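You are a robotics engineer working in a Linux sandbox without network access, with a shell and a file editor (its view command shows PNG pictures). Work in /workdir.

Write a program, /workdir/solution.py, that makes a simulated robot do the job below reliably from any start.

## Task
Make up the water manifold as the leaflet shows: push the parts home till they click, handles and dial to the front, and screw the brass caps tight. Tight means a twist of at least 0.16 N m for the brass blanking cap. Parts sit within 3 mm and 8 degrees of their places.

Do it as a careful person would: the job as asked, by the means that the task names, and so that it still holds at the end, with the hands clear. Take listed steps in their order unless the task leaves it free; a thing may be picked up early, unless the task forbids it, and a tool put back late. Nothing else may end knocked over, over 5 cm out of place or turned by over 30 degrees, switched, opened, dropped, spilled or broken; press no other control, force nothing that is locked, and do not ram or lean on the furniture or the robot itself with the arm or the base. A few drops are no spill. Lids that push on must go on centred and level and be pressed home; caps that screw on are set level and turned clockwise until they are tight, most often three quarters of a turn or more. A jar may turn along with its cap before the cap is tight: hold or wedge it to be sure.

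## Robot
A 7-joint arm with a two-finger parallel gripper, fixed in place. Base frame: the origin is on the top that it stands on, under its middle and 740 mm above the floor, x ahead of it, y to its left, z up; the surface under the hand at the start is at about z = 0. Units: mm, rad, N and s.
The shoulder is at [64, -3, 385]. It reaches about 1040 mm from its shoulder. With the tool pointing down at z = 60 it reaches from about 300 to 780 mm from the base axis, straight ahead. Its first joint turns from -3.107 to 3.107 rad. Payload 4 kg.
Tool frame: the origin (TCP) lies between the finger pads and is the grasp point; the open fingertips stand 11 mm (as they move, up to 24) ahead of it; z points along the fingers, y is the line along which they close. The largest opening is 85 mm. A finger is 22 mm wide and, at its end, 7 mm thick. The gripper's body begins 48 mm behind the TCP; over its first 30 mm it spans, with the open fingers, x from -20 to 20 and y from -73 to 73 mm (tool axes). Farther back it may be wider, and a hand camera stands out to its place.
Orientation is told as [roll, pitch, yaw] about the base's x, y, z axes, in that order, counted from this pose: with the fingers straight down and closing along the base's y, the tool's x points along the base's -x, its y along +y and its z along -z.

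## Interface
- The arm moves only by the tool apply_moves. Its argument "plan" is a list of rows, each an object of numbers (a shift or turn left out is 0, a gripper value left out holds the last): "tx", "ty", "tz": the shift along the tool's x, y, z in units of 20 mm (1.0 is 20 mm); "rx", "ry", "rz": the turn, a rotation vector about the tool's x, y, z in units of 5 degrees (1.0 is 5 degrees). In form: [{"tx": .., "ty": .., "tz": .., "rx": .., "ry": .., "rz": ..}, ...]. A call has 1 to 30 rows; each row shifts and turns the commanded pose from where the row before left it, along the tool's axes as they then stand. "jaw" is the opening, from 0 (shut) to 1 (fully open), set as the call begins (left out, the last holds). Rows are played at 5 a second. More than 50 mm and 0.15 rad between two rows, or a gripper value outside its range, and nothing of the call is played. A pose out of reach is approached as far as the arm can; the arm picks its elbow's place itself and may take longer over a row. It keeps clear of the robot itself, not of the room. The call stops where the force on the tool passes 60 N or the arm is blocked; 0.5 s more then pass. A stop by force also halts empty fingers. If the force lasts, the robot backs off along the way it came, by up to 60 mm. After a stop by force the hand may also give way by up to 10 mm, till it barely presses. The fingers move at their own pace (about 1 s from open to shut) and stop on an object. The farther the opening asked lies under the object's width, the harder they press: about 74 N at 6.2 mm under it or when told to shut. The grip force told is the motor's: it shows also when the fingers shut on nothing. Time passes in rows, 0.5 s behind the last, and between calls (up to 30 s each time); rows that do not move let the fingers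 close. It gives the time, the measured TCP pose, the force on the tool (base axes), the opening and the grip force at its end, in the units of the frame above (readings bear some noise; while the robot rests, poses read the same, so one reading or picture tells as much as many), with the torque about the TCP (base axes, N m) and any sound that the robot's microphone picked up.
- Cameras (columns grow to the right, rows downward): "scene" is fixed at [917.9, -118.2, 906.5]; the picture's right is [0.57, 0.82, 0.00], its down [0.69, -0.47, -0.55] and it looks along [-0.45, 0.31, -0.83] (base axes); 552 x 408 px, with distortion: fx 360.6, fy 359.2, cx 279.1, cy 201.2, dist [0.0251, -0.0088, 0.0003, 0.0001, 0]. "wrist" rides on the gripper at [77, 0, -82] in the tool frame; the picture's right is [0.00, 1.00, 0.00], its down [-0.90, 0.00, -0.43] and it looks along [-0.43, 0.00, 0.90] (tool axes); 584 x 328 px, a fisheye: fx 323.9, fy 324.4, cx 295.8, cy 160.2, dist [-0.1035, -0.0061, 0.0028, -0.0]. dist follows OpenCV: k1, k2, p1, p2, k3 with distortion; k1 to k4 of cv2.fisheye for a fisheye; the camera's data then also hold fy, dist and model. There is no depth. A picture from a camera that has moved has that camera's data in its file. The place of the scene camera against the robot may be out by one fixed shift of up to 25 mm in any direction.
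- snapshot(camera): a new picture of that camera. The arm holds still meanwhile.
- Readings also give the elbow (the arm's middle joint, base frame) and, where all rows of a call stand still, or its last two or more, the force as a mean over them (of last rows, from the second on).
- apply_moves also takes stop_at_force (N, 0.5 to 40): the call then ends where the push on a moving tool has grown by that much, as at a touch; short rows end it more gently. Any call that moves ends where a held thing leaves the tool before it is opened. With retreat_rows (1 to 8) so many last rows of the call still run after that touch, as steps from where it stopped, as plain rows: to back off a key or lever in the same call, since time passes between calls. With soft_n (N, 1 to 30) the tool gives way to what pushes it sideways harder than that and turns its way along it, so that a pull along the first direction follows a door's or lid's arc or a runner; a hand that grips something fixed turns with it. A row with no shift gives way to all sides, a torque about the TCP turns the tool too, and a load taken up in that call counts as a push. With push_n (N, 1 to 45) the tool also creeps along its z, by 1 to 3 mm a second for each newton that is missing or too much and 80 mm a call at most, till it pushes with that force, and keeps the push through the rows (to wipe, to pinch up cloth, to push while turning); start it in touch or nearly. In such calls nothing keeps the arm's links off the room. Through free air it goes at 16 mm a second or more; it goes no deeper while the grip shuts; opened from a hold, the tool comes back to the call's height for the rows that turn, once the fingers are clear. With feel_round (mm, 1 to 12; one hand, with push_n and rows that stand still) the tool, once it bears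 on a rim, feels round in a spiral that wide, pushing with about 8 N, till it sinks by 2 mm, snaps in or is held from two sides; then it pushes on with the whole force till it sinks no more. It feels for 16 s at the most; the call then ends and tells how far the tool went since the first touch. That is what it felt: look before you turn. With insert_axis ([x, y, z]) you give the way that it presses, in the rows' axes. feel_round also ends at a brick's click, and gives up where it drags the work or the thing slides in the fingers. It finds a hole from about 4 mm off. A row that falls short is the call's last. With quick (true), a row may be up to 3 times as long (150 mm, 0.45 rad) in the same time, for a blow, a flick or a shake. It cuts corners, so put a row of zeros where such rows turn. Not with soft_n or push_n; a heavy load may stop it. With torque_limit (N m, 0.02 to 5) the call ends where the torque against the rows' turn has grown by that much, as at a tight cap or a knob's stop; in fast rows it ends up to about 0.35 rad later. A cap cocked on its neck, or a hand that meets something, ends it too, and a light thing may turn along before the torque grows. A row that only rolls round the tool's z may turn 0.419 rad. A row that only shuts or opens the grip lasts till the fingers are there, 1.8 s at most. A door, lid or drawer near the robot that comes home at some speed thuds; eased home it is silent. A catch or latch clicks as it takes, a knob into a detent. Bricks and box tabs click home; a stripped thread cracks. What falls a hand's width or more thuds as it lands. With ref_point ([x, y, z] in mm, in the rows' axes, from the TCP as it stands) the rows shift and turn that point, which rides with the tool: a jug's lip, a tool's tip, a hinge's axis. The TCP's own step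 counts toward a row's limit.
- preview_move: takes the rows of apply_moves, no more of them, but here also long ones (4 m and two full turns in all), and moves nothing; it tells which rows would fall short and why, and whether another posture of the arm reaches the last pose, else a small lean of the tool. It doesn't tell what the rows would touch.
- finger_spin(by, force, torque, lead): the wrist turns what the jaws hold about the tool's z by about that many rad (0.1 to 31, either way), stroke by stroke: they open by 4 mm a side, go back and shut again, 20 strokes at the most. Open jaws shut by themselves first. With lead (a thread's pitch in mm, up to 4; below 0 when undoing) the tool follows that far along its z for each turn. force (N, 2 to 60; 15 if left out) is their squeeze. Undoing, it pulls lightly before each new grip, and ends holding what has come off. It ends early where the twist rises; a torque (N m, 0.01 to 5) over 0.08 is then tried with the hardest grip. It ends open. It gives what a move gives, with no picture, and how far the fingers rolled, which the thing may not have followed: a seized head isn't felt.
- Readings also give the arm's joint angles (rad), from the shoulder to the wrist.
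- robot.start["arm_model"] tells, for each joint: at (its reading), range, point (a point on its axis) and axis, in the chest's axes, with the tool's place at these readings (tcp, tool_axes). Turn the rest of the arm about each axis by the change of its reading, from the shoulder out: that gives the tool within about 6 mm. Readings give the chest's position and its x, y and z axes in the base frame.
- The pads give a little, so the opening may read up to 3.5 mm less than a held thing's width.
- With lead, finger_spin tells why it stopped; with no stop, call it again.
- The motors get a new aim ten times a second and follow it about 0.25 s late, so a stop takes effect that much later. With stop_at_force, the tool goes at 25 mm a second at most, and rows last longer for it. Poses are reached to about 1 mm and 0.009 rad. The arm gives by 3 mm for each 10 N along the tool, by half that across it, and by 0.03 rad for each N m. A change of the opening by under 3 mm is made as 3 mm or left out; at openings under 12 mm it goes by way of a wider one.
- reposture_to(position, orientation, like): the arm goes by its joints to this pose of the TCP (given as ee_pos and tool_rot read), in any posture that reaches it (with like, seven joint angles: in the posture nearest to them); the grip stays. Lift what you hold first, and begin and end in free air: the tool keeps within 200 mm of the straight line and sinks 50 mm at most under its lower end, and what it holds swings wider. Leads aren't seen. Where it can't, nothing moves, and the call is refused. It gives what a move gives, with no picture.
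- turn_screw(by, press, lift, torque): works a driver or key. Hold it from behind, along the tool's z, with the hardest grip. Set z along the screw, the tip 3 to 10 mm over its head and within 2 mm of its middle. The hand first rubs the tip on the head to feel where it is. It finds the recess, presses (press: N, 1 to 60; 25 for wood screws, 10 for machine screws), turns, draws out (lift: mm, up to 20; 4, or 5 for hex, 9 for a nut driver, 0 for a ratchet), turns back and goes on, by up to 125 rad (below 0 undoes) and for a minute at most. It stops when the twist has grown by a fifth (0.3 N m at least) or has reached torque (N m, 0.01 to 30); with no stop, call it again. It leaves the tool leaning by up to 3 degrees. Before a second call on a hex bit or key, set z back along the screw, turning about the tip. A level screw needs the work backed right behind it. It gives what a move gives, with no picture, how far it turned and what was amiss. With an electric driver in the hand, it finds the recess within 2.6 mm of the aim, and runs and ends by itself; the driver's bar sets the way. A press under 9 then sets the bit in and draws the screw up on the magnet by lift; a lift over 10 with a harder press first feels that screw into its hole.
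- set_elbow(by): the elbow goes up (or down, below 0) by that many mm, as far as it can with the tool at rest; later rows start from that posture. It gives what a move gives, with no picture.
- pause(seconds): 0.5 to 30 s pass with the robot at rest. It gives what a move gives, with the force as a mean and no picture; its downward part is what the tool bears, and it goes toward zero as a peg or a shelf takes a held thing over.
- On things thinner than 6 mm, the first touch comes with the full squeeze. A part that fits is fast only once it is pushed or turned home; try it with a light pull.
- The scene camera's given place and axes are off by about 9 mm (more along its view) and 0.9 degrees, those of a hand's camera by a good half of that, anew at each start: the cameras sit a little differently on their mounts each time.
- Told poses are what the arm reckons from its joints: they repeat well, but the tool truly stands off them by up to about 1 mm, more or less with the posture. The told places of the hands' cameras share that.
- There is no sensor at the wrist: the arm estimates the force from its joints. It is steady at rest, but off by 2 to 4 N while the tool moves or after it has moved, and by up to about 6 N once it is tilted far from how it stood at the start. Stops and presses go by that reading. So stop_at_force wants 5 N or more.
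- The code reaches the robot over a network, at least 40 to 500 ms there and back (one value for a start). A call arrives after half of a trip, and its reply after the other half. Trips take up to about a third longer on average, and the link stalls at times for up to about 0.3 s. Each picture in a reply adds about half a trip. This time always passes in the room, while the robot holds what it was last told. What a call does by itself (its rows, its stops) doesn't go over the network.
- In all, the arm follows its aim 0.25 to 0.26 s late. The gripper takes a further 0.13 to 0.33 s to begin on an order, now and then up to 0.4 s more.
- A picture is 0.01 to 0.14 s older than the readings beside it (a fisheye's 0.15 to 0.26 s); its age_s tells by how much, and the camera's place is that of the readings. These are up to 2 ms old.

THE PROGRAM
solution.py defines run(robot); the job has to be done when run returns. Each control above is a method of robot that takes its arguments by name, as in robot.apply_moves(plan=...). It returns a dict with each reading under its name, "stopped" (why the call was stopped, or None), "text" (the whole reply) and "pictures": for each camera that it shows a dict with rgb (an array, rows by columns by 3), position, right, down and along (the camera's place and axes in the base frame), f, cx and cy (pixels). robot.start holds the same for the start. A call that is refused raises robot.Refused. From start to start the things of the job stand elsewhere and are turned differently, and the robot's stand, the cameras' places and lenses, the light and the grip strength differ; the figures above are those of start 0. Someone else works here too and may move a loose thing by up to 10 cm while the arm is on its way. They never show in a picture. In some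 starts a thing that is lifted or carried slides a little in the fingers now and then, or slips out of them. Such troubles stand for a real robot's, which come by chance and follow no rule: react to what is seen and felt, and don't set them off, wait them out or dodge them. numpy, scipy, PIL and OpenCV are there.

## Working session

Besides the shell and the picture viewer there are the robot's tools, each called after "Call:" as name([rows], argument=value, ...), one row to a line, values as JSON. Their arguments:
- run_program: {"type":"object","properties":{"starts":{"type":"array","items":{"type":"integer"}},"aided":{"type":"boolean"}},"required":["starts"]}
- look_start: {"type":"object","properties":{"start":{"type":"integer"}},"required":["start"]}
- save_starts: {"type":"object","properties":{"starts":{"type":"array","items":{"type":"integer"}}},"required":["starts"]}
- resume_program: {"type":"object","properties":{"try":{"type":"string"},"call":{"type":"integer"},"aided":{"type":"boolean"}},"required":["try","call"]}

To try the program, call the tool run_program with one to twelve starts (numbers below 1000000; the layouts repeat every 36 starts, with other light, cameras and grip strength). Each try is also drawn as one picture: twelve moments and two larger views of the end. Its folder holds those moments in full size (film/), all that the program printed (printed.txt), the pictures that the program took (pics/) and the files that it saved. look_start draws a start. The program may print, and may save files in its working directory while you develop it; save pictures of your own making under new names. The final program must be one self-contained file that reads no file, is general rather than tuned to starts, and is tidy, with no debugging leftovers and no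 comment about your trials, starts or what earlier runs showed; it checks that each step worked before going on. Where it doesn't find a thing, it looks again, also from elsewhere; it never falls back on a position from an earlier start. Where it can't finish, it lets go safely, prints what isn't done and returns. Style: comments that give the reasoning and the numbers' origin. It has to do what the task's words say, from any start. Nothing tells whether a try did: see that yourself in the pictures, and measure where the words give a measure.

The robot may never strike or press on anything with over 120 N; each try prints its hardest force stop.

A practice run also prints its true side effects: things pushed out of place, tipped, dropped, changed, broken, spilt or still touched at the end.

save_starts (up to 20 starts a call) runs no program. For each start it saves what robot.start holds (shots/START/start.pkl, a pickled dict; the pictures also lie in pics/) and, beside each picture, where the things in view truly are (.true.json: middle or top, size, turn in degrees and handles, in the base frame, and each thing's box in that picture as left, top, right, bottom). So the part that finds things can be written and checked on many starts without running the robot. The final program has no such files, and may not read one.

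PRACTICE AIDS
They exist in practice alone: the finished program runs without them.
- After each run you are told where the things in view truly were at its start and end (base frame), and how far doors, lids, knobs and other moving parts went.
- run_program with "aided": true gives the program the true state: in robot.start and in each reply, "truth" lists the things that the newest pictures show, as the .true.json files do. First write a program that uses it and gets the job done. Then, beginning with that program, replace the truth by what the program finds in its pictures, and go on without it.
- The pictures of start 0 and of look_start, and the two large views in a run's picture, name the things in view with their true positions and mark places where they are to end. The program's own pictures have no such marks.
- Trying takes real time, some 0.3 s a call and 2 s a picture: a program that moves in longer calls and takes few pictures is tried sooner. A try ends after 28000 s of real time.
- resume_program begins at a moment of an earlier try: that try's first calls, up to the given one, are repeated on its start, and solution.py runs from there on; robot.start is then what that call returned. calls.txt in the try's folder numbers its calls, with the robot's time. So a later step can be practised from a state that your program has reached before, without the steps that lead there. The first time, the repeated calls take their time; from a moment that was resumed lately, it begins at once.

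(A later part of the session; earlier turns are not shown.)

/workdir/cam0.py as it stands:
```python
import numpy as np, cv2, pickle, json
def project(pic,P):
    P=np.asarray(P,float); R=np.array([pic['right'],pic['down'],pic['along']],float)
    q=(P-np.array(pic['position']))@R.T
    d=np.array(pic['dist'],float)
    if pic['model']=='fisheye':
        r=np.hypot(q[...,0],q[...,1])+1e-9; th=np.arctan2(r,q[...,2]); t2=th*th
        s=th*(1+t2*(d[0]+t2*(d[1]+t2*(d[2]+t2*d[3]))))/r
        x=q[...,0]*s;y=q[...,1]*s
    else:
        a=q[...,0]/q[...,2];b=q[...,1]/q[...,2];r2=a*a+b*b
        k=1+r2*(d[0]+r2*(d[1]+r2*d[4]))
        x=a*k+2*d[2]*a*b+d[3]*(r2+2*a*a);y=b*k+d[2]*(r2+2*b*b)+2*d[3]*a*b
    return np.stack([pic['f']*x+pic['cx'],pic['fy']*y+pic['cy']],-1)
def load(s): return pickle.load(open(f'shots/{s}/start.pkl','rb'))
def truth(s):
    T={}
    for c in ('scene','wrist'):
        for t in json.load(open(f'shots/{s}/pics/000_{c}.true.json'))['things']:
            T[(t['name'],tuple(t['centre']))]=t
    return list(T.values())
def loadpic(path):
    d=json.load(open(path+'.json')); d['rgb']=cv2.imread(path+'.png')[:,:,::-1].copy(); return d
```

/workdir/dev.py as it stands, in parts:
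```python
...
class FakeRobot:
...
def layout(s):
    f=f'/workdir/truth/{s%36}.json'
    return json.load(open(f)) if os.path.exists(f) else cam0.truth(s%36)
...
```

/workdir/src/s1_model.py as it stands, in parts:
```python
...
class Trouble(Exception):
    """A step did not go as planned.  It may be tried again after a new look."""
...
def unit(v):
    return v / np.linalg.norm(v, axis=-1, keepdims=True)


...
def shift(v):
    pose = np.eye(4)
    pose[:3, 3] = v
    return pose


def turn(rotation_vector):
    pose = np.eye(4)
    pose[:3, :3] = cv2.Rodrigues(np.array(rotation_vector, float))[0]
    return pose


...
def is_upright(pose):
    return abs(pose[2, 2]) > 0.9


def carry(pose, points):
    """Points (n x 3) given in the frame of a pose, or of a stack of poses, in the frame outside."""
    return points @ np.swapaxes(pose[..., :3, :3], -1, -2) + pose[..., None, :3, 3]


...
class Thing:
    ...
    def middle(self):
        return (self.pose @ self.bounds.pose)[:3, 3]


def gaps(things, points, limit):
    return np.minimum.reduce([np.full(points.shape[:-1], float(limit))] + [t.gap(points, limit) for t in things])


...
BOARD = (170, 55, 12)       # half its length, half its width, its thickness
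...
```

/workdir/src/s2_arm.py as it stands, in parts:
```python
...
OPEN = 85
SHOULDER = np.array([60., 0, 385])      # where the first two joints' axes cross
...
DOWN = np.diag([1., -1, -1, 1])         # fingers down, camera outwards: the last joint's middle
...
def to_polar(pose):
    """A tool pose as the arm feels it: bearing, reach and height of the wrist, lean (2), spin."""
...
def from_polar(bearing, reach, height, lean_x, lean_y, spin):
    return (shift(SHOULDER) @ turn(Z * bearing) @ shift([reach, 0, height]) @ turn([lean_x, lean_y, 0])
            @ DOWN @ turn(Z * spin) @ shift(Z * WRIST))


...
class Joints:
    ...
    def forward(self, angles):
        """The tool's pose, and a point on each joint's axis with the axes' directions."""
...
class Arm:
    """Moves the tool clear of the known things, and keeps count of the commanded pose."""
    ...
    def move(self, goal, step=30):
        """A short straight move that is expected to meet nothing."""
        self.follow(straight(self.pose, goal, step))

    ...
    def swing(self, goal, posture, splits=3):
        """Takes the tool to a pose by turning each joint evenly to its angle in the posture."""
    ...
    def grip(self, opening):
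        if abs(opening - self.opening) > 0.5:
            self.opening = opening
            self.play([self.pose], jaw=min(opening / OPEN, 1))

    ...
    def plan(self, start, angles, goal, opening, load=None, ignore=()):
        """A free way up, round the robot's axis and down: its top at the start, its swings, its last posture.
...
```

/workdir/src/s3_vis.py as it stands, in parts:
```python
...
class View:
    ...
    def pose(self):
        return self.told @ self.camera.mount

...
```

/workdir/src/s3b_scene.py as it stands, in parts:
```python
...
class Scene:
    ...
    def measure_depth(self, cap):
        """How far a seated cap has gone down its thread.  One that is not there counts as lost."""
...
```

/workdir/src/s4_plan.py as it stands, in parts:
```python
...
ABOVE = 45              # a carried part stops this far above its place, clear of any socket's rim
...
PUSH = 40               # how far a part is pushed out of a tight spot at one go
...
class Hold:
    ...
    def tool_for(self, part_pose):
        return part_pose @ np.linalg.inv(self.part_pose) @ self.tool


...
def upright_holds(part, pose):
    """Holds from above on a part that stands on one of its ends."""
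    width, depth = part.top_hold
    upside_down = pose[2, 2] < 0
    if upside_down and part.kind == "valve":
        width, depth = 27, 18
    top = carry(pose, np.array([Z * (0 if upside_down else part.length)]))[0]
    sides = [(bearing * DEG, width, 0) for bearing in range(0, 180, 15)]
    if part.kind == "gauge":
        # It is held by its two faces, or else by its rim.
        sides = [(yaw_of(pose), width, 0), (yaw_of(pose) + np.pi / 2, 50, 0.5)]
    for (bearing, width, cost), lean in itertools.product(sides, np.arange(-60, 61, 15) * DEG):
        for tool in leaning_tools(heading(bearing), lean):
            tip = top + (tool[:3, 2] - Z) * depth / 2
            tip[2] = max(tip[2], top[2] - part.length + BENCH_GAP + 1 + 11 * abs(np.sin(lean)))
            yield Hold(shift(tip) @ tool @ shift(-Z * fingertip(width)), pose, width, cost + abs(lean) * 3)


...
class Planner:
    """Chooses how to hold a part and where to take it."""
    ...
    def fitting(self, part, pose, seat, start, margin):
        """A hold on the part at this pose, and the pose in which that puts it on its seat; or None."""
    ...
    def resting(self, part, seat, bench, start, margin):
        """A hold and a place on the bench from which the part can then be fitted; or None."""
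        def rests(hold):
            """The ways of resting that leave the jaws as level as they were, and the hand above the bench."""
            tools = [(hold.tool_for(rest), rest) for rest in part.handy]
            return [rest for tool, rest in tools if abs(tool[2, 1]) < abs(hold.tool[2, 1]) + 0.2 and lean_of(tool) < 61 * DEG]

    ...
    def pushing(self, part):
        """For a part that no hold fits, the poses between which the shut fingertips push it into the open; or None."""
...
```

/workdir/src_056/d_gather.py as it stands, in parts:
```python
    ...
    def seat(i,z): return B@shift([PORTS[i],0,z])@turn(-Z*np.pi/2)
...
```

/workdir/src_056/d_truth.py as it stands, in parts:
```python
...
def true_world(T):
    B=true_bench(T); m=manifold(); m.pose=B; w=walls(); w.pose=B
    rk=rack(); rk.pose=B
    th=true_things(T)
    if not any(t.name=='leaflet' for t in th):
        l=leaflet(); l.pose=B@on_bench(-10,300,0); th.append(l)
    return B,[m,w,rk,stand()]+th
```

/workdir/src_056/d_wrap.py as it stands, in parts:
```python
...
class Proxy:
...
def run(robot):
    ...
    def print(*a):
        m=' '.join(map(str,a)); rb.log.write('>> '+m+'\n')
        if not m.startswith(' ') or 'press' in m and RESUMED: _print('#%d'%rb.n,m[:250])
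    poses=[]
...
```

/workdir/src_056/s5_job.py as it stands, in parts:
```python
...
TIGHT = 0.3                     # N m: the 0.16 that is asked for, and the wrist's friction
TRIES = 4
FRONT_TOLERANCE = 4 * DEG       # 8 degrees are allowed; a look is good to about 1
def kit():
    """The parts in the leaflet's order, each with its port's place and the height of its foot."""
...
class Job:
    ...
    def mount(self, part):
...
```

View /workdir/v/a.png

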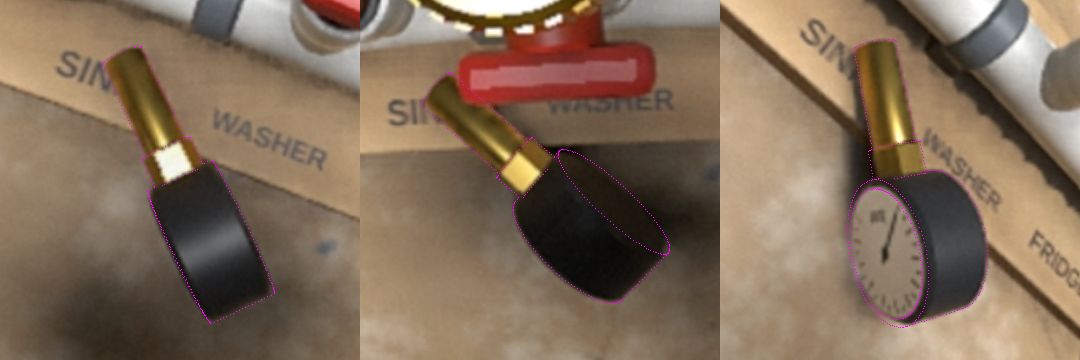

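```bash
cd /workdir; export OMP_NUM_THREADS=1 OPENBLAS_NUM_THREADS=1
cat > t60.py <<'E'
# planner sweep over fallen poses: t60.py first last [show]
from dev import *
from multiprocessing import Pool
def case(seed):
    rng=np.random.default_rng(seed); l=seed%36
    st=cam0.load(l); B,W=true_world(layout(l)); K=kit(); k=rng.choice([0,1,2,3,4,5,6,4,5,6,7,7,8,9,10,11,11])
    for i,q in enumerate(K):
        p=[t for t in W if t.name==q.name and not getattr(t,'used',0)]
        if not p: continue
        p=p[0]; p.used=1; p.seat=B@shift([q.place[0],0,q.place[1]])@turn(-Z*np.pi/2)
        if i<k: p.pose=p.seat; p.seated=True
        if i==k: part=p
    try: p=part
    except NameError: return None
    others=[t for t in W if t is not p]; m0=p.middle.copy()
    name=rng.choice([n for n in p.rests for _ in range(1 if (is_upright(p.rests[n]) and p.kind!='cap') else 4)])
    for _ in range(200):
        c=m0+(p.seat[:3,3]-m0)*rng.uniform(0,1)+rng.normal(0,50,3); c[2]=0
        loc=np.linalg.inv(B)@np.r_[c,1]; on=abs(loc[0])<BOARD[0] and abs(loc[1])<BOARD[1]
        p.pose=shift(c+12*on*Z)@turn(Z*rng.uniform(0,7))@p.rests[name]@turn(Z*(0 if p.has_front else rng.uniform(0,7)))
        if gaps(others,carry(p.pose,p.skin),3).min()>-0.6: break
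    else: return None
    if rng.uniform()<0.4 and not p.has_front and name=='lying':     # rolls until it meets something
        way=np.cross(Z,p.pose[:3,2])*rng.choice([-1,1])
        for _ in range(150):
            q=shift(way)@p.pose; loc=np.linalg.inv(B)@q@p.bounds.pose
            if gaps(others,carry(q,p.skin)+0.7*Z,3).min()<0 or (on and not(abs(loc[0,3])<BOARD[0] and abs(loc[1,3])<BOARD[1])): break
            p.pose=q
    return l,st,B,W,p,name
def one(seed):
    c=case(seed)
    if not c: return seed,'none',''
    l,st,B,W,p,name=c; others=[t for t in W if t is not p]
    arm=Arm(FakeRobot(st),lambda:W); pl=Planner(arm); t0=time.time()
    cur=from_polar(to_polar(B@DOWN)[0],400,200,0,0,0); start=(cur,arm.plan(arm.pose,arm.angles,cur,85)[2])
    desc='%s %s at %s r%.0f gap%.0f'%(p.name,name,(np.linalg.inv(B)@p.pose@p.bounds.pose)[:3,3].round().tolist(),np.hypot(*(p.middle-SHOULDER)[:2]),gaps(others,carry(p.pose,p.skin),30).min()); seq=[]
    for _ in range(6):
        leans=gaps(others,carry(p.pose,p.skin),3).min()<1.5
        for kind,margin in (('fit',7),('rest',7),('fit',2.5),('rest',2.5),('push',0),('rest',1)):
            r=(not leans and pl.fitting(p,p.pose,p.seat,start,margin)) if kind=='fit' else pl.resting(p,p.seat,B,start,margin) if kind=='rest' else pl.pushing(p)
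            if r: break
        if not r: return seed,'FAIL',desc+' '+' '.join(seq)
        seq.append('%s%.0f'%(kind,margin))
        if kind=='fit': return seed,'ok',desc+' '+' '.join(seq)+' %.0fs'%(time.time()-t0)
        if kind=='rest': p.pose=r[1]
        else:
            p.pose=shift(unit((r[1]-r[0])[:3,3])*PUSH)@p.pose; loc=(np.linalg.inv(B)@p.pose@p.bounds.pose)[:3,3]
            if not(abs(loc[0])<BOARD[0] and abs(loc[1])<BOARD[1]): p.pose=shift(-Z*carry(p.pose,p.skin)[:,2].min().clip(0))@p.pose
    return seed,'LOOP',desc+' '+' '.join(seq)
if __name__=='__main__':
    n={}
    for seed,r,txt in Pool(2).imap_unordered(one,eval(sys.argv[1])):
        key=r+' '+' '.join(w for w in txt.split() if w[:3] in('fit','res','pus')); n[key]=n.get(key,0)+1
        if r not in('ok','none') or len(sys.argv)>2: print(seed,r,txt,flush=True)
    print(sorted(n.items(),key=lambda x:-x[1]))
E
time timeout 570 python t60.py "range(200)"
```

```text
46 LOOP red valve upside down at [169.0, -65.0, 34.0] r126 gap2 push0 push0 push0 push0 push0 push0
49 FAIL long pipe lying at [-389.0, 8.0, 7.0] r222 gap8 
51 FAIL green valve upside down at [210.0, 235.0, 34.0] r736 gap8 push0 push0 push0
101 LOOP red valve upside down at [27.0, -72.0, 34.0] r327 gap7 push0 push0 push0 push0 push0 push0
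118 LOOP green valve upside down at [93.0, 84.0, 34.0] r293 gap12 push0 push0 push0 push0 push0 push0
133 LOOP red valve upside down at [260.0, 57.0, 34.0] r228 gap30 push0 push0 push0 push0 push0 push0
158 LOOP blue valve upside down at [104.0, -94.0, 34.0] r389 gap19 push0 push0 push0 push0 push0 push0
176 FAIL short pipe lying at [-147.0, 27.0, 20.0] r249 gap0 push0 push0
[('ok fit7', 81), ('ok rest7 fit7', 78), ('ok rest2 fit7', 19), ('LOOP push0 push0 push0 push0 push0 push0', 5), ('ok push0 rest7 fit7', 4), ('ok push0 push0 fit7', 2), ('ok push0 push0 rest7 fit7', 2), ('ok push0 push0 push0 fit7', 2), ('ok push0 fit7', 2), ('ok push0 push0 rest2 fit7', 1), ('FAIL ', 1), ('FAIL push0 push0 push0', 1), ('ok push0 push0 push0 push0 rest7 fit7', 1), ('FAIL push0 push0', 1)]
real	7m2.908s
user	13m52.990s
sys	0m2.052s
```

```bash
cd /workdir; export OMP_NUM_THREADS=1 OPENBLAS_NUM_THREADS=1
sed -i 's|        width, depth = 27, 18|        width, depth = 27, 11|' src/s4_plan.py
sed -i 's|^TRIES = 4|TRIES = 8|' src/s5_job.py
cat > src/d_drop.py <<'E'


# ---- dev only: lets go of parts on purpose, to practise finding them again
_carry=Job.carry_to; _rng=[None]
def _dropping(self,placed):
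    part,hold=self.held; arm=self.arm
    if _rng[0] is None: _rng[0]=np.random.default_rng(int(abs(self.camera.mount[0,3])*1e6))
    rng=_rng[0]
    if not getattr(part,'dropped',0) and rng.uniform()<0.6:
        part.dropped=1
        top,swings,_=arm.plan(arm.pose,arm.angles,shift(Z*ABOVE)@hold.tool_for(placed),arm.width,arm.load)
        if top[2,3]>arm.pose[2,3]+1: arm.move(top)
        k=rng.integers(len(swings))
        for pose,q in swings[:k]: arm.swing(pose,q)
        q=arm.angles+rng.uniform(0.1,0.9)*(swings[k][1]-arm.angles)
        arm.swing(arm.joints.forward(q)[0],q)
        arm.grip(min(arm.width+25,OPEN))
        raise Trouble('DROPPED %s at %s'%(part.name,arm.pose[:3,3].round()))
    return _carry(self,placed)
Job.carry_to=_dropping
def _noscrew(self,cap): self.scene.measure_depth(cap)
Job.screw=_noscrew
E
cat src/d_wrap.py src/d_drop.py > /tmp/dd.py; sed -i "s/if not m.startswith(' ') or/if not m.startswith((' ','rows','trouble: DROP','push')) or/" /tmp/dd.py; ./mk.sh /tmp/dd.py; python t60.py "[46,51,101,118,133,158]" v
```

```text
2144 solution.py
46 ok red valve upside down at [169.0, -65.0, 34.0] r126 gap2 push0 push0 rest2 fit7 7s
101 ok red valve upside down at [27.0, -72.0, 34.0] r327 gap7 rest7 fit7 3s
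118 ok green valve upside down at [93.0, 84.0, 34.0] r293 gap12 rest7 fit7 4s
51 FAIL green valve upside down at [210.0, 235.0, 34.0] r736 gap8 push0 push0 push0
158 ok blue valve upside down at [104.0, -94.0, 34.0] r389 gap19 rest7 fit7 3s
133 ok red valve upside down at [260.0, 57.0, 34.0] r228 gap30 rest7 fit7 7s
[('ok rest7 fit7', 4), ('ok push0 push0 rest2 fit7', 1), ('FAIL push0 push0 push0', 1)]
```

```bash
cd /workdir && ls && wc -l src/*.py solution.py && cat mk.sh && cat src/d_wrap.py src/d_drop.py
```

```text
__pycache__
base1.py
build.sh
cam0.py
dev.py
e1.py
e10.py
e11.py
e2.py
e3.py
e4.py
e5.py
e6.py
e7.py
e8.py
e9.py
ecom.py
kin0.py
lc.sh
lg.sh
lib0.py
m0.npy
mk.sh
mkres.py
o1.txt
o2.txt
pics
runs
sheet.py
shots
solution.py
src
src_033
src_045
src_055
src_056
start0
t.py
t1.py
t10.py
t11.py
t12.py
t13.py
t14.py
t15.py
t16.py
t17.py
t18.py
t19.py
t2.py
t20.py
t21.py
t22.py
t23.py
t24.py
t25.py
t26.py
t27.py
t3.py
t30.py
t31.py
t32.py
t33.py
t4.py
t40.py
t41.py
t42.py
t5.py
t50.py
t51.py
t52.py
t53.py
t54.py
t55.py
t56.py
t57.py
t58.py
t59.py
t6.py
t60.py
t7.py
t8.py
t9.py
tab.py
truth
v
vis0.py
    22 src/d_drop.py
    52 src/d_gather.py
    31 src/d_proxy.py
    32 src/d_truth.py
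    42 src/d_wrap.py
   373 src/s1_model.py
   360 src/s2_arm.py
   395 src/s3_vis.py
   283 src/s3b_scene.py
   291 src/s4_plan.py
   378 src/s5_job.py
  2144 solution.py
  4403 total
#!/bin/sh
cd /workdir && cat src/s1_model.py src/s2_arm.py src/s3_vis.py src/s3b_scene.py src/s4_plan.py src/s5_job.py $1 > solution.py && python -m py_compile solution.py && (python -m pyflakes solution.py 2>/dev/null | head; wc -l solution.py)


# ---- dev only: logging
import time, traceback, pickle
class Proxy:
    def __init__(s, robot):
        s.r=robot; s.Refused=robot.Refused; s.start=robot.start; s.n=0; s.shots=[]; s.last=robot.start; s.log=open('log.txt','w'); s.truth=None
    def __getattr__(s,name):
        f=getattr(s.r,name)
        def g(**k):
            s.n+=1; rep=f(**k)
            if name=='snapshot':
                p=dict(rep['pictures']['wrist']); p['png']=cv2.imencode('.png',np.asarray(p.pop('rgb'))[:,:,::-1])[1]
                who=[f.name for f in traceback.extract_stack()[:-1] if f.name not in('shoot','look','g','persist','run','mount','<module>','_run','inner')]
                s.shots.append(dict(label='/'.join(who[-2:]),pic=p,width=s.last['gripper_width'],truth=rep.get('truth'),n=s.n)); s.truth=rep.get('truth')
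                s.log.write('#%d snapshot %d %s\n'%(s.n,len(s.shots)-1,s.shots[-1]['label']))
            elif 'ee_pos' in rep:
                s.last=rep; o={a:b for a,b in k.items() if a!='plan'}
                s.log.write('#%d %.1f %s%s %s p=%s F=%s w=%.1f q=%s %s %s\n'%(s.n,rep['t'],name,len(k['plan']) if 'plan' in k else '',o or '',rep['ee_pos'],rep['ft_force'],rep['gripper_width'],np.round(rep['joint angles'],1).tolist(),rep.get('heard') or '',rep['stopped'] or ('OUT OF REACH' if 'out of reach' in rep['text'] else '')))
            s.log.flush()
            return rep
        return g
_print=print; RESUMED=False
def run(robot):
    global print
    rb=Proxy(robot); job=Job(rb); short=[]
    def print(*a):
        m=' '.join(map(str,a)); rb.log.write('>> '+m+'\n')
        if not m.startswith(' ') or 'press' in m and RESUMED: _print('#%d'%rb.n,m[:250])
    poses=[]
    shoot=job.camera.shoot
    def logged():
        v=shoot(); poses.append([(t.name,t.pose,getattr(t,'seated',0)) for t in job.scene.fixtures+job.parts]); return v
    job.camera.shoot=logged
    try:
        job.run(); print('DONE t=%.0f cpu=%.0f pics=%d'%(rb.last['t'],time.process_time(),len(rb.shots)))
    except Trouble:
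        print('not done:',', '.join(p.name for p in job.parts if p not in job.done))
    except Exception:
        _print(traceback.format_exc()[-900:])
    finally:
        pickle.dump(dict(shots=rb.shots,poses=poses,mount=job.camera.mount,in_tool=job.camera.in_tool,wood=job.camera.wood,start={k:v for k,v in rb.start.items() if k!='pictures'}),open('data.pkl','wb'))


# ---- dev only: lets go of parts on purpose, to practise finding them again
_carry=Job.carry_to; _rng=[None]
def _dropping(self,placed):
    part,hold=self.held; arm=self.arm
    if _rng[0] is None: _rng[0]=np.random.default_rng(int(abs(self.camera.mount[0,3])*1e6))
    rng=_rng[0]
    if not getattr(part,'dropped',0) and rng.uniform()<0.6:
        part.dropped=1
        top,swings,_=arm.plan(arm.pose,arm.angles,shift(Z*ABOVE)@hold.tool_for(placed),arm.width,arm.load)
        if top[2,3]>arm.pose[2,3]+1: arm.move(top)
        k=rng.integers(len(swings))
        for pose,q in swings[:k]: arm.swing(pose,q)
        q=arm.angles+rng.uniform(0.1,0.9)*(swings[k][1]-arm.angles)
        arm.swing(arm.joints.forward(q)[0],q)
        arm.grip(min(arm.width+25,OPEN))
        raise Trouble('DROPPED %s at %s'%(part.name,arm.pose[:3,3].round()))
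    return _carry(self,placed)
Job.carry_to=_dropping
def _noscrew(self,cap): self.scene.measure_depth(cap)
Job.screw=_noscrew
```

```bash
cd /workdir && cat src/s1_model.py src/s2_arm.py
```

```text
"""Makes up the water manifold: pipes, valves, coupler, caps and gauge, in the leaflet's order.

Everything is found in the wrist camera's pictures, by matching small solid models of the
things.  The same models keep the hand clear of the things and say where a part may be held.
Lengths are in mm, forces in N, angles in rad; a pose is a 4 x 4 matrix in the base frame.
"""
import contextlib
import functools
import itertools

import cv2
import numpy as np
from scipy.optimize import least_squares
from scipy.spatial.transform import Rotation

X, Y, Z = np.eye(3)
DEG = np.pi / 180


class Trouble(Exception):
    """A step did not go as planned.  It may be tried again after a new look."""


class NoWay(Trouble):
    """The arm has no free way to a pose; nothing has moved."""


# ---------------------------------------------------------------------------- poses

def unit(v):
    return v / np.linalg.norm(v, axis=-1, keepdims=True)


def wrap(angle):
    return (angle + np.pi) % (2 * np.pi) - np.pi


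def shift(v):
    pose = np.eye(4)
    pose[:3, 3] = v
    return pose


def turn(rotation_vector):
    pose = np.eye(4)
    pose[:3, :3] = cv2.Rodrigues(np.array(rotation_vector, float))[0]
    return pose


def frame(origin, z, x):
    """The pose with this z axis whose x axis lies as near to x as it can."""
    z = unit(np.array(z, float))
    x = unit(x - z * (z @ x))
    pose = shift(origin)
    pose[:3, :3] = np.c_[x, np.cross(z, x), z]
    return pose


def on_bench(x, y, yaw):
    return shift([x, y, 0]) @ turn(Z * yaw)


def yaw_of(pose):
    return np.arctan2(pose[1, 0], pose[0, 0])


def heading(yaw):
    return np.array([np.cos(yaw), np.sin(yaw), 0])


def is_upright(pose):
    return abs(pose[2, 2]) > 0.9


def carry(pose, points):
    """Points (n x 3) given in the frame of a pose, or of a stack of poses, in the frame outside."""
    return points @ np.swapaxes(pose[..., :3, :3], -1, -2) + pose[..., None, :3, 3]


def difference(a, b):
    """Shift and rotation vector from pose a to pose b, in the axes of a."""
    step = np.linalg.inv(a) @ b
    return step[:3, 3], Rotation.from_matrix(step[:3, :3]).as_rotvec()


def straight(a, b, step, angle=0.13):
    """Poses on the straight way from a to b (a left out), at most step and angle apart."""
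    move, spin = difference(a, b)
    n = int(max(1, np.ceil(np.linalg.norm(move) / step), np.ceil(np.linalg.norm(spin) / angle)))
    return [a @ shift(move * i / n) @ turn(spin * i / n) for i in range(1, n + 1)]


def spaced(low, high, step):
    return np.linspace(low, high, int(np.ceil((high - low) / step)) + 1)


def lattice(*axes):
    return np.stack(np.meshgrid(*axes, indexing="ij"), -1).reshape(-1, len(axes))


# ---------------------------------------------------------------------------- solids

class Solid:
    """A box, or a cylinder about its z axis, with its half sizes and its colour class.

    Of a "plain" solid only the outline is matched in pictures, and of one without a colour nothing.
    """

    def __init__(self, pose, half, colour=None, is_round=False):
        self.pose, self.half = pose, np.array(half, float)
        self.colour, self.is_round = colour, is_round

    def distance(self, points):
        """Signed distance of points from the surface, negative inside."""
        p = np.abs((points - self.pose[:3, 3]) @ self.pose[:3, :3])
        if self.is_round:
            over = [np.hypot(p[..., 0], p[..., 1]) - self.half[0], p[..., 2] - self.half[2]]
        else:
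            over = [p[..., i] - self.half[i] for i in range(3)]
        return np.sqrt(sum(np.maximum(o, 0) ** 2 for o in over)) + np.minimum(np.maximum.reduce(over), 0)

    def entry(self, eye, rays, grow=0):
        """How far along each ray from the eye the solid begins; inf where the ray misses it."""
        eye, rays = (eye - self.pose[:3, 3]) @ self.pose[:3, :3], rays @ self.pose[:3, :3] + 1e-9
        half = self.half + grow
        one, other = (-half - eye) / rays, (half - eye) / rays
        near, far = np.minimum(one, other).max(-1), np.maximum(one, other).min(-1)
        if self.is_round:
            flat = rays[:, 0] ** 2 + rays[:, 1] ** 2
            middle = -(rays[:, :2] @ eye[:2]) / flat
            chord = np.sqrt(np.maximum(middle ** 2 + (half[0] ** 2 - eye[:2] @ eye[:2]) / flat, 0))
            near, far = np.maximum(near, middle - chord), np.minimum(far, middle + chord)
        return np.where((near < far) & (near > 0), near, np.inf)

    def skin(self, step):
        """Points on the surface, about step apart."""
        x, y, z = (spaced(-h, h, step) for h in self.half)
        if self.is_round:
            around = spaced(0, 2 * np.pi, min(step / self.half[0], 0.8))[1:]
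            r, a, h = lattice(spaced(0, self.half[0], step), around, z).T
            points = np.c_[r * np.cos(a), r * np.sin(a), h]
        else:
            points = lattice(x, y, z)
        points = carry(self.pose, np.unique(points.round(3), axis=0))
        return points[self.distance(points) > -0.01]

    def outline(self, eye, step):
        """Points on the edges that may show from the eye, and the edges' directions there."""
        lines = []
        if self.is_round:
            r, h = self.half[0], self.half[2]
            around = spaced(0, 2 * np.pi, min(step / r, 0.4))[1:]
            ring = np.c_[np.cos(around), np.sin(around), 0 * around]
            lines += [(r * ring + Z * end, np.cross(Z, ring)) for end in (-h, h)]
            eye = (eye - self.pose[:3, 3]) @ self.pose[:3, :3]
            if np.hypot(*eye[:2]) > r:
                for side in (-1, 1):
                    a = np.arctan2(eye[1], eye[0]) + side * np.arccos(r / np.hypot(*eye[:2]))
                    lines.append((lattice([r * np.cos(a)], [r * np.sin(a)], spaced(-h, h, step)), Z))
        else:
            for along in range(3):
                axes = [spaced(-h, h, step) if i == along else (-h, h) for i, h in enumerate(self.half)]
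                lines.append((lattice(*axes), np.eye(3)[along]))
        points = np.concatenate([p for p, _ in lines])
        tangents = np.concatenate([np.broadcast_to(t, p.shape) for p, t in lines])
        return carry(self.pose, points), tangents @ self.pose[:3, :3].T


def box(low, high, colour=None):
    low, high = np.array(low, float), np.array(high, float)
    return Solid(shift((low + high) / 2), (high - low) / 2, colour)


def rod(start, end, radius, colour=None, axis=Z, at=(0, 0, 0)):
    """A cylinder that runs from start to end along a main axis through the point at."""
    pose = frame(np.array(at) + axis * (start + end) / 2, axis, np.roll(axis, 1))
    return Solid(pose, (radius, radius, (end - start) / 2), colour, True)


class Thing:
    """Solids that move together.  The pose is None while it is not known.

    A thing of the kind "room" is only space that the hand keeps out of; it hides nothing.
    """

    def __init__(self, name, solids, pose=None, kind="fixture"):
        self.name, self.solids, self.pose, self.kind = name, solids, pose, kind
        corners = np.concatenate([carry(s.pose, lattice(*zip(-s.half, s.half))) for s in solids])
        self.bounds = box(corners.min(0), corners.max(0))

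    def distance(self, points):
        """Signed distance of points that are given in the thing's own frame."""
        return np.minimum.reduce([s.distance(points) for s in self.solids])

    def gap(self, points, limit):
        """Distance of base frame points from the thing, told up to limit."""
        local = (points - self.pose[:3, 3]) @ self.pose[:3, :3]
        near = (np.abs(local - self.bounds.pose[:3, 3]) < self.bounds.half + limit).all(-1)
        gaps = np.full(near.shape, float(limit))
        if near.any():
            gaps[near] = np.minimum(self.distance(local[near]), limit)
        return gaps

    def entry(self, eye, rays, grow=0):
        """How far along each ray from the eye, both in the base frame, the thing begins."""
        eye, rays = (eye - self.pose[:3, 3]) @ self.pose[:3, :3], rays @ self.pose[:3, :3]
        depth = np.full(len(rays), np.inf)
        inside = self.bounds.distance(eye) < 2 * grow + 1
        near = np.isfinite(self.bounds.entry(eye, rays, grow)) | inside
        if near.any():
            depth[near] = np.minimum.reduce([s.entry(eye, rays[near], grow) for s in self.solids])
        return depth

    @property
    def middle(self):
        return (self.pose @ self.bounds.pose)[:3, 3]


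def gaps(things, points, limit):
    return np.minimum.reduce([np.full(points.shape[:-1], float(limit))] + [t.gap(points, limit) for t in things])


def in_sight(points, eye, things, slack=1):
    """Which of the points no thing hides from the eye."""
    rays, free = unit(points - eye), np.ones(len(points), bool)
    for thing in things:
        if thing.kind != "room":
            free &= thing.entry(eye, rays) > np.linalg.norm(points - eye, axis=1) - slack
    return free


# ---------------------------------------------------------------------------- the kit
# All sizes are the things' own, measured in close pictures.  A part's frame has its origin in
# the middle of the end that goes on first, z along its axis and x towards its handle or dial.

def standing(height=0):
    return shift(Z * height)


def upside_down(length):
    return shift(Z * length) @ turn(X * np.pi)


def lying(length, height, roll=0):
    """The part's axis lies along x at this height; at roll 0 its front looks along y."""
    return frame([-length / 2, 0, height], X, np.array([0, np.cos(roll), np.sin(roll)]))


class Part(Thing):
    """A loose part.  rests names the ways in which it can rest on the bench.

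    pinches tell where it can be held across while it lies, the best place first, as (place along
    the axis, width there, how far the middle of that width lies to the front).  top_hold is (width,
    how far the fingertips reach down from the upper end).
    """

    def __init__(self, kind, name, solids, length, rests, pinches, top_hold):
        super().__init__(name, solids, kind=kind)
        self.length, self.rests = length, rests
        self.pinches, self.top_hold = pinches, top_hold
        self.has_front = kind in ("valve", "gauge")
        self.reversible = kind in ("pipe", "coupler")
        # It is only set down in ways in which it cannot topple.
        rolls = {"valve": (0,), "gauge": (0, 180)}.get(kind, range(0, 360, 15))
        self.handy = [rest @ turn(Z * roll * DEG) for rest in rests.values() if not is_upright(rest) for roll in rolls]
        self.handy += [standing()] * (kind == "cap")
        self.skin = np.concatenate([s.skin(7) for s in solids])
        self.place = None           # where it belongs: its port's x and the height of its foot
        self.seat = None            # its pose there, with its front to the front
        self.base = None            # for a cap, the valve that it goes on
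        self.seated = False         # it has been put there, if only loosely
        self.turned = 0             # for a cap, how far it has been screwed on


def pipe(name, length):
    # Its ends show a dark bore in a glinting rim.
    solids = [rod(0, 0.1, 7.5, "plain"), rod(0.1, length - 0.1, 7.5, "copper"), rod(length - 0.1, length, 7.5, "plain")]
    pinches = [(length - 20, 15, 0), (length / 2, 15, 0), (length - 2, 15, 0)]
    return Part("pipe", name, solids, length, {"lying": lying(length, 7.5)}, pinches, (15, 24))


def valve(colour):
    # Its flat brass end mirrors the lamps, so that may show in any colour.
    solids = [rod(0.8, 3.3, 10.5, "dark"), rod(3.3, 19, 13.5, "white"), rod(19, 48, 12.7, "white"),
              rod(48, 53.5, 13, colour), rod(53.5, 57.5, 14, "white"), rod(57.5, 67.9, 12.2, "brass"),
              rod(67.9, 68, 12.2, "plain"), rod(12, 18.5, 7.3, colour, X, (0, 0, 40.5)),
              box((18.5, -15.3, 35), (26, 15.3, 46), colour)]
    # It rolls until one end of its lever meets the bench.
    rests = {"lying": lying(68, 13.8, 3 * DEG), "rolled over": lying(68, 13.8, 177 * DEG),
             "standing": standing(), "upside down": upside_down(68)}
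    return Part("valve", colour + " valve", solids, 68, rests, [(40.5, 41, 6.5), (18, 27, 0), (5, 27, 0), (62, 28, 0)], (24, 9.5))


def coupler():
    solids = [rod(0, 3, 10.8, "dark"), rod(3, 53, 13, "white"), rod(53, 56, 10.8, "dark")]
    rests = {"lying": lying(56, 13.5), "standing": standing()}
    return Part("coupler", "coupler", solids, 56, rests, [(28, 26, 0), (42, 27, 0), (53, 27, 0)], (27, 20))


def cap():
    rests = {"standing": standing(), "upside down": upside_down(18), "lying": lying(18, 16)}
    # Its ribbed side is chamfered down to a flat top.
    solids = [rod(0, 16, 15.5, "polished"), rod(16, 18, 13.7, "polished")]
    return Part("cap", "cap", solids, 18, rests, [(11, 32, 0)], (32, 12.5))


def gauge():
    solids = [rod(0, 36, 7.5, "brass"), rod(36, 47, 9, "brass"), rod(-12, 11.5, 25, "dark", X, (0, 0, 71)),
              rod(11.5, 12, 22, "dial", X, (0, 0, 71))]
    # On its rim it slants by 14.4 degrees, down to where the end of its stem meets the bench.
    rests = {"lying": lying(96, 12, -90 * DEG), "dial up": lying(96, 12, 90 * DEG), "standing": standing(),
             "on its rim": shift(Z * 19.2) @ turn(-Y * 14.4 * DEG) @ lying(96, 0)}
    return Part("gauge", "gauge", solids, 96, rests, [(71, 50, 0), (23, 15, 0), (12, 15, 0), (3, 15, 0)], (24, 36))


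# The manifold's frame has its origin on the bench under the middle of the board; x runs from
# the blue inlet to the far end, and y away from the labels, so that -y is the front.
BOARD = (170, 55, 12)       # half its length, half its width, its thickness
PORTS = (-99, -33, 33, 99)
PORT_FLOOR, PORT_MOUTH = 49, 72
SOCKET_DEPTH = 26           # of the valves and the coupler
CAP_SET, CAP_TRAVEL = 5, 7  # a cap set on a valve overlaps its thread by 5, and screws down 7 more
PITCH = 2


def port(x):
    return [rod(31, PORT_MOUTH - 2.5, 13.5, "white", at=(x, 0, 0)),
            rod(PORT_MOUTH - 2.5, PORT_MOUTH, 11, "dark", at=(x, 0, 0)),
            rod(PORT_MOUTH - 0.1, PORT_MOUTH, 8, "dark", at=(x, 0, 0))]


def manifold():
    runs = [(-195, -180, 12, "blue"), (-180, -155, 11, "copper"), (-152, -125, 18, "white"),
            (-125, 120, 15, "white"), (120, 150, 18, "white"), (150, 168, 12, "white"),
            (-73, -59, 17.5, "dark"), (59, 73, 17.5, "dark")]
    solids = [rod(*run, X, (0, 0, 31)) for run in runs] + [s for x in PORTS for s in port(x)]
    return Thing("manifold", solids + [box((-BOARD[0], -BOARD[1], 0), BOARD, "plain")])


# The pipes' rack is screwed down beside the board; a pipe's foot stands 6 above the bench in it.
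RACK_HOLES = [(-291.5 + 48 * i, 85, 6) for i in range(-2, 3)]
BENCH = ((-590, -310, 0), (560, 400, 0))        # the bench's top without a rim of 25


def rack():
    return Thing("rack", [box((-411.5, 62, 0), (-171.5, 108, 28))])


def leaflet():
    """An A3 card that leans back by 30 degrees on two gussets; the origin lies under its middle."""
    foot, ridge = np.array([0, -96, 0]), np.array([0, 57, 265])
< truncated lines 352-443 >
...OWN @ turn(Z * spin) @ shift(Z * WRIST))


def strain(pose):
    """How awkward a pose is for the arm with its elbow up: 0 is easy, inf is out of reach."""
    bearing, reach, height, _, _, spin = to_polar(pose)
    span = np.hypot(reach, height)
    # The elbow's range leaves the wrist 243 to 735 from the shoulder; beyond 1.75 rad to the
    # left the upper arm comes near the pole.
    if not 246 < span < 722 or reach < 150 or not -2.4 < bearing < 1.75:
        return np.inf
    slope = np.arctan2(height, reach) - np.arccos((FOREARM ** 2 + span ** 2 - UPPER_ARM ** 2) / (2 * FOREARM * span))
    forearm = np.array([np.cos(slope) * np.cos(bearing), np.cos(slope) * np.sin(bearing), np.sin(slope)])
    bend = np.arccos(np.clip(forearm @ pose[:3, 2], -1, 1))
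    if bend > 1.95:
        return np.inf
    return (max(0, 290 - span) / 35 + max(0, 265 - span) / 4 + max(0, span - 680) / 40 + max(0, bend - 1.6) * 3
            + max(0, 0.35 - bend) * 3 + max(0, abs(spin) - 2) * 1.5 + max(0, bearing - 1.4) * 3)


class Joints:
    """The arm's kinematics, from the model that the robot gives at the start."""

    def __init__(self, start):
        model = start["arm_model"]
        chest = shift(start["chest position"])
        chest[:3, :3] = np.array(start["chest axes"]).T
        self.zero = np.array(model["at"])
        # The joints keep a little short of their ends; the elbow's last bit is needed close to the robot.
        self.range = np.array(model["range"]) + np.outer([0.06, 0.06, 0.06, 0.005, 0.06, 0.06, 0.06], [1, -1])
        self.points = carry(chest, np.array(model["point"]))
        self.axes = unit(np.array(model["axis"]) @ chest[:3, :3].T)
        axes = np.array(model["tool_axes"])
        self.tool = chest @ frame(model["tcp"], axes[2], axes[0])

    def forward(self, angles):
        """The tool's pose, and a point on each joint's axis with the axes' directions."""
        moved, points, axes = np.eye(4), [], []
        for point, axis, angle in zip(self.points, self.axes, angles - self.zero):
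            points.append(moved[:3, :3] @ point + moved[:3, 3])
            axes.append(moved[:3, :3] @ axis)
            step = turn(axis * angle)
            step[:3, 3] = point - step[:3, :3] @ point
            moved = moved @ step
        return moved @ self.tool, np.array(points), np.array(axes)

    def track(self, angles, path):
        """The joint angles at the end of a path, or None where the arm cannot follow it.

        Like the arm's controller this takes the least joint motion.
        """
        for goal in path:
            for _ in range(8):
                pose, points, axes = self.forward(angles)
                spin = cv2.Rodrigues(goal[:3, :3] @ pose[:3, :3].T)[0][:, 0]
                error = np.r_[(goal[:3, 3] - pose[:3, 3]) / 300, spin]
                if np.linalg.norm(error) < 0.004:
                    break
                jacobian = np.c_[np.cross(axes, pose[:3, 3] - points) / 300, axes].T
                step = jacobian.T @ np.linalg.solve(jacobian @ jacobian.T + 5e-4 * np.eye(6), error)
                angles = np.clip(angles + step, *self.range.T)
            else:
                return None
        return angles

    def postures(self, pose, near):
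        """Joint angles for a tool pose, the easiest first.  They differ in the elbow's swing and the wrist's flip.

        The last is the one to which rows would lead from the posture near.
        """
        wrist = pose[:3, 3] - WRIST * pose[:3, 2] - SHOULDER
        cosine = (wrist @ wrist - UPPER_ARM ** 2 - FOREARM ** 2) / (2 * UPPER_ARM * FOREARM)
        options = []
        for swing in np.arange(-3, 4) * 0.35:
            angles = np.array([0, 0, swing, np.arccos(np.clip(cosine, -1, 1)), 0, 0, 0])
            x, y, z = self.forward(angles)[1][5] - SHOULDER
            ahead = np.sqrt(max(wrist[:2] @ wrist[:2] - y * y, 0))
            angles[0] = np.arctan2(wrist[1], wrist[0]) - np.arctan2(y, ahead)
            angles[1] = np.arctan2(ahead, wrist[2]) - np.arctan2(x, z)
            # The wrist's three joints turn about the tool's -z, -y and -z.
            rest = self.forward(angles)[0][:3, :3].T @ pose[:3, :3]
            hand = np.array([np.arctan2(rest[1, 2], rest[0, 2]), np.arccos(np.clip(rest[2, 2], -1, 1)),
                             np.arctan2(rest[2, 1], -rest[2, 0])])
            for wrist_angles in (-hand, wrap(hand * [-1, 1, -1] + [np.pi, 0, np.pi])):
                posture = np.r_[angles[:4], wrist_angles]
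                # Short moves from there want room to the joints' ends and to the pole, and a bent wrist.
                cramped = np.maximum(0, np.abs(posture[4:]) - (1.5, 1.7, 2.3)).sum() + max(0, posture[0] - 1.2)
                cost = abs(swing) + 3 * cramped + 3 * max(0, 0.35 - hand[1]) + 0.25 * np.abs(posture - near).max()
                options.append((cost, posture))
        for _, posture in sorted(options, key=lambda option: option[0])[:9] + [(0, near)]:
            exact = self.track(np.clip(posture, *self.range.T), [pose])
            if exact is not None:
                yield exact


def link_points(points):
    """Points along the upper arm and the forearm, which are about 50 mm in radius."""
    return np.r_[np.linspace(points[2], points[3], 6), np.linspace(points[3], points[5], 9)]


class Arm:
    """Moves the tool clear of the known things, and keeps count of the commanded pose."""

    def __init__(self, robot, obstacles):
        self.robot, self.obstacles = robot, obstacles
        self.joints = Joints(robot.start)
        self.reading = robot.start
        self.pose = tool_pose(self.reading)
        self.opening = OPEN
        self.load = None            # points of a held part, in the tool frame
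        self.sounds = ""            # the names of all that was heard, one after the other

    @property
    def measured(self):
        return tool_pose(self.reading)

    @property
    def angles(self):
        return np.array(self.reading["joint angles"])

    @property
    def force(self):
        return np.array(self.reading["ft_force"])

    @property
    def width(self):
        return self.reading["gripper_width"]

    def call(self, control, **arguments):
        try:
            self.reading = getattr(self.robot, control)(**arguments)
        except self.robot.Refused as refusal:
            raise Trouble(f"{control} was refused: {refusal}")
        self.sounds += str(self.reading.get("heard") or "")
        return self.reading["stopped"]

    def play(self, path, **options):
        """Plays up to 30 poses as rows.  Returns why the call stopped early, or None."""
        rows = []
        for a, b in zip([self.pose] + path, path):
            move, spin = difference(a, b)
            values = np.r_[move / 20, spin / (5 * DEG)]
            rows.append(dict(zip(("tx", "ty", "tz", "rx", "ry", "rz"), values.tolist())))
        stopped = self.call("apply_moves", plan=rows, **options)
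        self.pose = path[-1]
        if not stopped and "out of reach" in self.reading["text"]:
            stopped = "out of reach"
        if stopped:
            self.pose = self.measured
        return stopped

    def move(self, goal, step=30):
        """A short straight move that is expected to meet nothing."""
        self.follow(straight(self.pose, goal, step))

    def feel(self, goal, force, step=5):
        """A slow straight move that ends at a touch.  Tells whether there was one."""
        path = straight(self.pose, goal, step)
        for first in range(0, len(path), 30):
            stopped = self.play(path[first:first + 30], stop_at_force=force)
            if stopped and "as much as was asked" not in stopped:
                raise Trouble(stopped)
            if stopped:
                return True
        return False

    def aim(self, goal):
        """What to command to get to a goal farther on: the joints' friction holds the tool off by up to 2 mm."""
        return shift((self.pose - self.measured)[:3, 3].clip(-2, 2)) @ goal

    def swing(self, goal, posture, splits=3):
        """Takes the tool to a pose by turning each joint evenly to its angle in the posture."""
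        orientation = Rotation.from_matrix(goal[:3, :3] @ UPRIGHT).as_euler("xyz")
        try:
            stopped = self.call("reposture_to", position=goal[:3, 3].tolist(), orientation=orientation.tolist(),
                                like=posture.tolist())
        except Trouble:
            # The robot refuses a wide swing, above all with a load, but takes the same way in pieces.
            # Rows will do for a small piece that passes near its pole.
            print("  swing refused", splits)
            if not splits:
                print("rows instead of a swing", self.angles.round(2).tolist(), posture.round(2).tolist())
                return self.move(goal)
            half_way = (self.angles + posture) / 2
            self.swing(self.joints.forward(half_way)[0], half_way, splits - 1)
            return self.swing(goal, posture, splits - 1)
        self.pose = self.measured if stopped else goal
        if stopped:
            raise Trouble(stopped)

    def roll(self, goal):
        """Turns the tool about its own axis by the last joint alone, so that the others do not shake it."""
        self.swing(goal, self.angles - np.eye(7)[6] * difference(self.measured, goal)[1][2])

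    def grip(self, opening):
        if abs(opening - self.opening) > 0.5:
            self.opening = opening
            self.play([self.pose], jaw=min(opening / OPEN, 1))

    def follow(self, path):
        """Plays a path that is expected to meet nothing."""
        for first in range(0, len(path), 30):
            stopped = self.play(path[first:first + 30])
            if stopped:
                raise Trouble(stopped)
        move, spin = difference(self.pose, self.measured)
        if np.linalg.norm(move) > 6 or np.linalg.norm(spin) > 0.05:
            self.pose = self.measured
            raise Trouble("the tool fell short of its pose")

    def clearance(self, poses, opening, load=None, ignore=(), limit=30):
        """For each tool pose the least gap between the things and the hand with its load."""
        points = hand_points(opening) if load is None else np.r_[hand_points(opening), load]
        things = [t for t in self.obstacles() if t not in ignore]
        return gaps(things, carry(np.array(poses), points), limit).min(-1)

    @staticmethod
    def hop(poses, points, things, margin):
        """Lifts a row of poses into the lowest arch on which the points pass over the things, or gives None."""
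        points = carry(np.array(poses), points)
        lifts = np.maximum(0, margin - points[..., 2].min(-1))
        for _ in range(24):
            raised = points + lifts[:, None, None] * Z
            blocked = gaps(things, raised, margin).min(-1) < margin
            if not blocked.any():
                return [shift(Z * lift) @ pose for lift, pose in zip(lifts, poses)]
            # The neighbours of a blocked pose rise too, since the hand sweeps what lies between.
            lifts += 18 * (np.convolve(blocked, [1, 1, 1])[1:-1] > 0)
            lifts = np.minimum(np.maximum.accumulate(lifts), np.maximum.accumulate(lifts[::-1])[::-1])
        return None

    def can_swing(self, angles, posture, points, things, margin):
        """Whether the hand's points and the arm's links stay clear on the even way between two postures."""
        count = int(np.abs(posture - angles) @ (24, 24, 12, 18, 8, 10, 4)) + 2       # the hand then steps by some 30 mm
        tools, places, _ = map(np.array, zip(*map(self.joints.forward, np.linspace(angles, posture, count))))
        links = gaps([t for t in things if t.name != "stand"], np.array([link_points(p) for p in places]), 70).min(-1)
        points = carry(tools[1:], points)
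        # An arm that stands too near to something may still move away from it.
        return links.min() >= links[0] and points[..., 2].min() > margin and gaps(things, points, margin).min() >= margin

    def swings(self, angles, arch, *room):
        """Poses with their postures that lead to the arch's end: at once if that is free, else by way of its middle."""
        postures = self.joints.postures(arch[-1], angles)
        for posture in itertools.islice(postures, 2) if len(arch) > 1 else postures:
            if self.can_swing(angles, posture, *room):
                return [(arch[-1], posture)]
        if len(arch) == 1:
            raise NoWay("the arm has no free way")
        first = self.swings(angles, arch[:len(arch) // 2], *room)
        return first + self.swings(first[-1][1], arch[len(arch) // 2:], *room)

    def plan(self, start, angles, goal, opening, load=None, ignore=()):
        """A free way up, round the robot's axis and down: its top at the start, its swings, its last posture.

        The long part goes by the joints, since rows would let the elbow sag and the wrist flip over.
        """
        points = hand_points(opening) if load is None else np.r_[hand_points(opening), load]
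        things = [t for t in self.obstacles() if t not in ignore]
        a, b = to_polar(start), to_polar(goal)
        change = np.abs(b - a)
        length = change[0] * max(a[1], b[1]) + np.hypot(*change[1:3]) + 150 * np.hypot(*change[3:5])
        count = int(max(length / 42, (np.linalg.norm(change[3:]) + change[0]) / 0.16)) + 2
        # A higher arch leaves room for the wrist to flip over; a closer one gets out of a tight corner.
        for height, margin in ((20, 13), (60, 13), (10, 7)):
            arch = self.hop([from_polar(*p) for p in np.linspace(a, b, count)], points, things, height)
            if arch is None:
                continue
            up, down = straight(start, arch[0], 25), straight(arch[-1], goal, 25)
            at_top = self.joints.track(angles, up)
            room = self.clearance([start] + up + down, opening, ignore=ignore, limit=1)
            if at_top is None or room.min() < min(room[0], 0):
                continue
            with contextlib.suppress(NoWay):
                swings = self.swings(at_top, arch[1:], points, things, margin)
                at_goal = self.joints.track(swings[-1][1], down)
                if at_goal is not None:
                    return arch[0], swings, at_goal
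        raise NoWay("the arm has no free way")

    def go(self, goal, opening=None):
        """Travels to a pose over whatever stands between.  An empty hand takes the opening on the way."""
        width = self.width if opening is None else max(opening, self.width)
        top, swings, _ = self.plan(self.pose, self.angles, goal, width, self.load)
        if top[2, 3] > self.pose[2, 3] + 1:
            self.move(top)
        if opening is not None:
            self.grip(opening)
        for pose, posture in swings:
            self.swing(pose, posture)
        if goal[2, 3] < self.pose[2, 3] - 1:
            self.move(goal)
```

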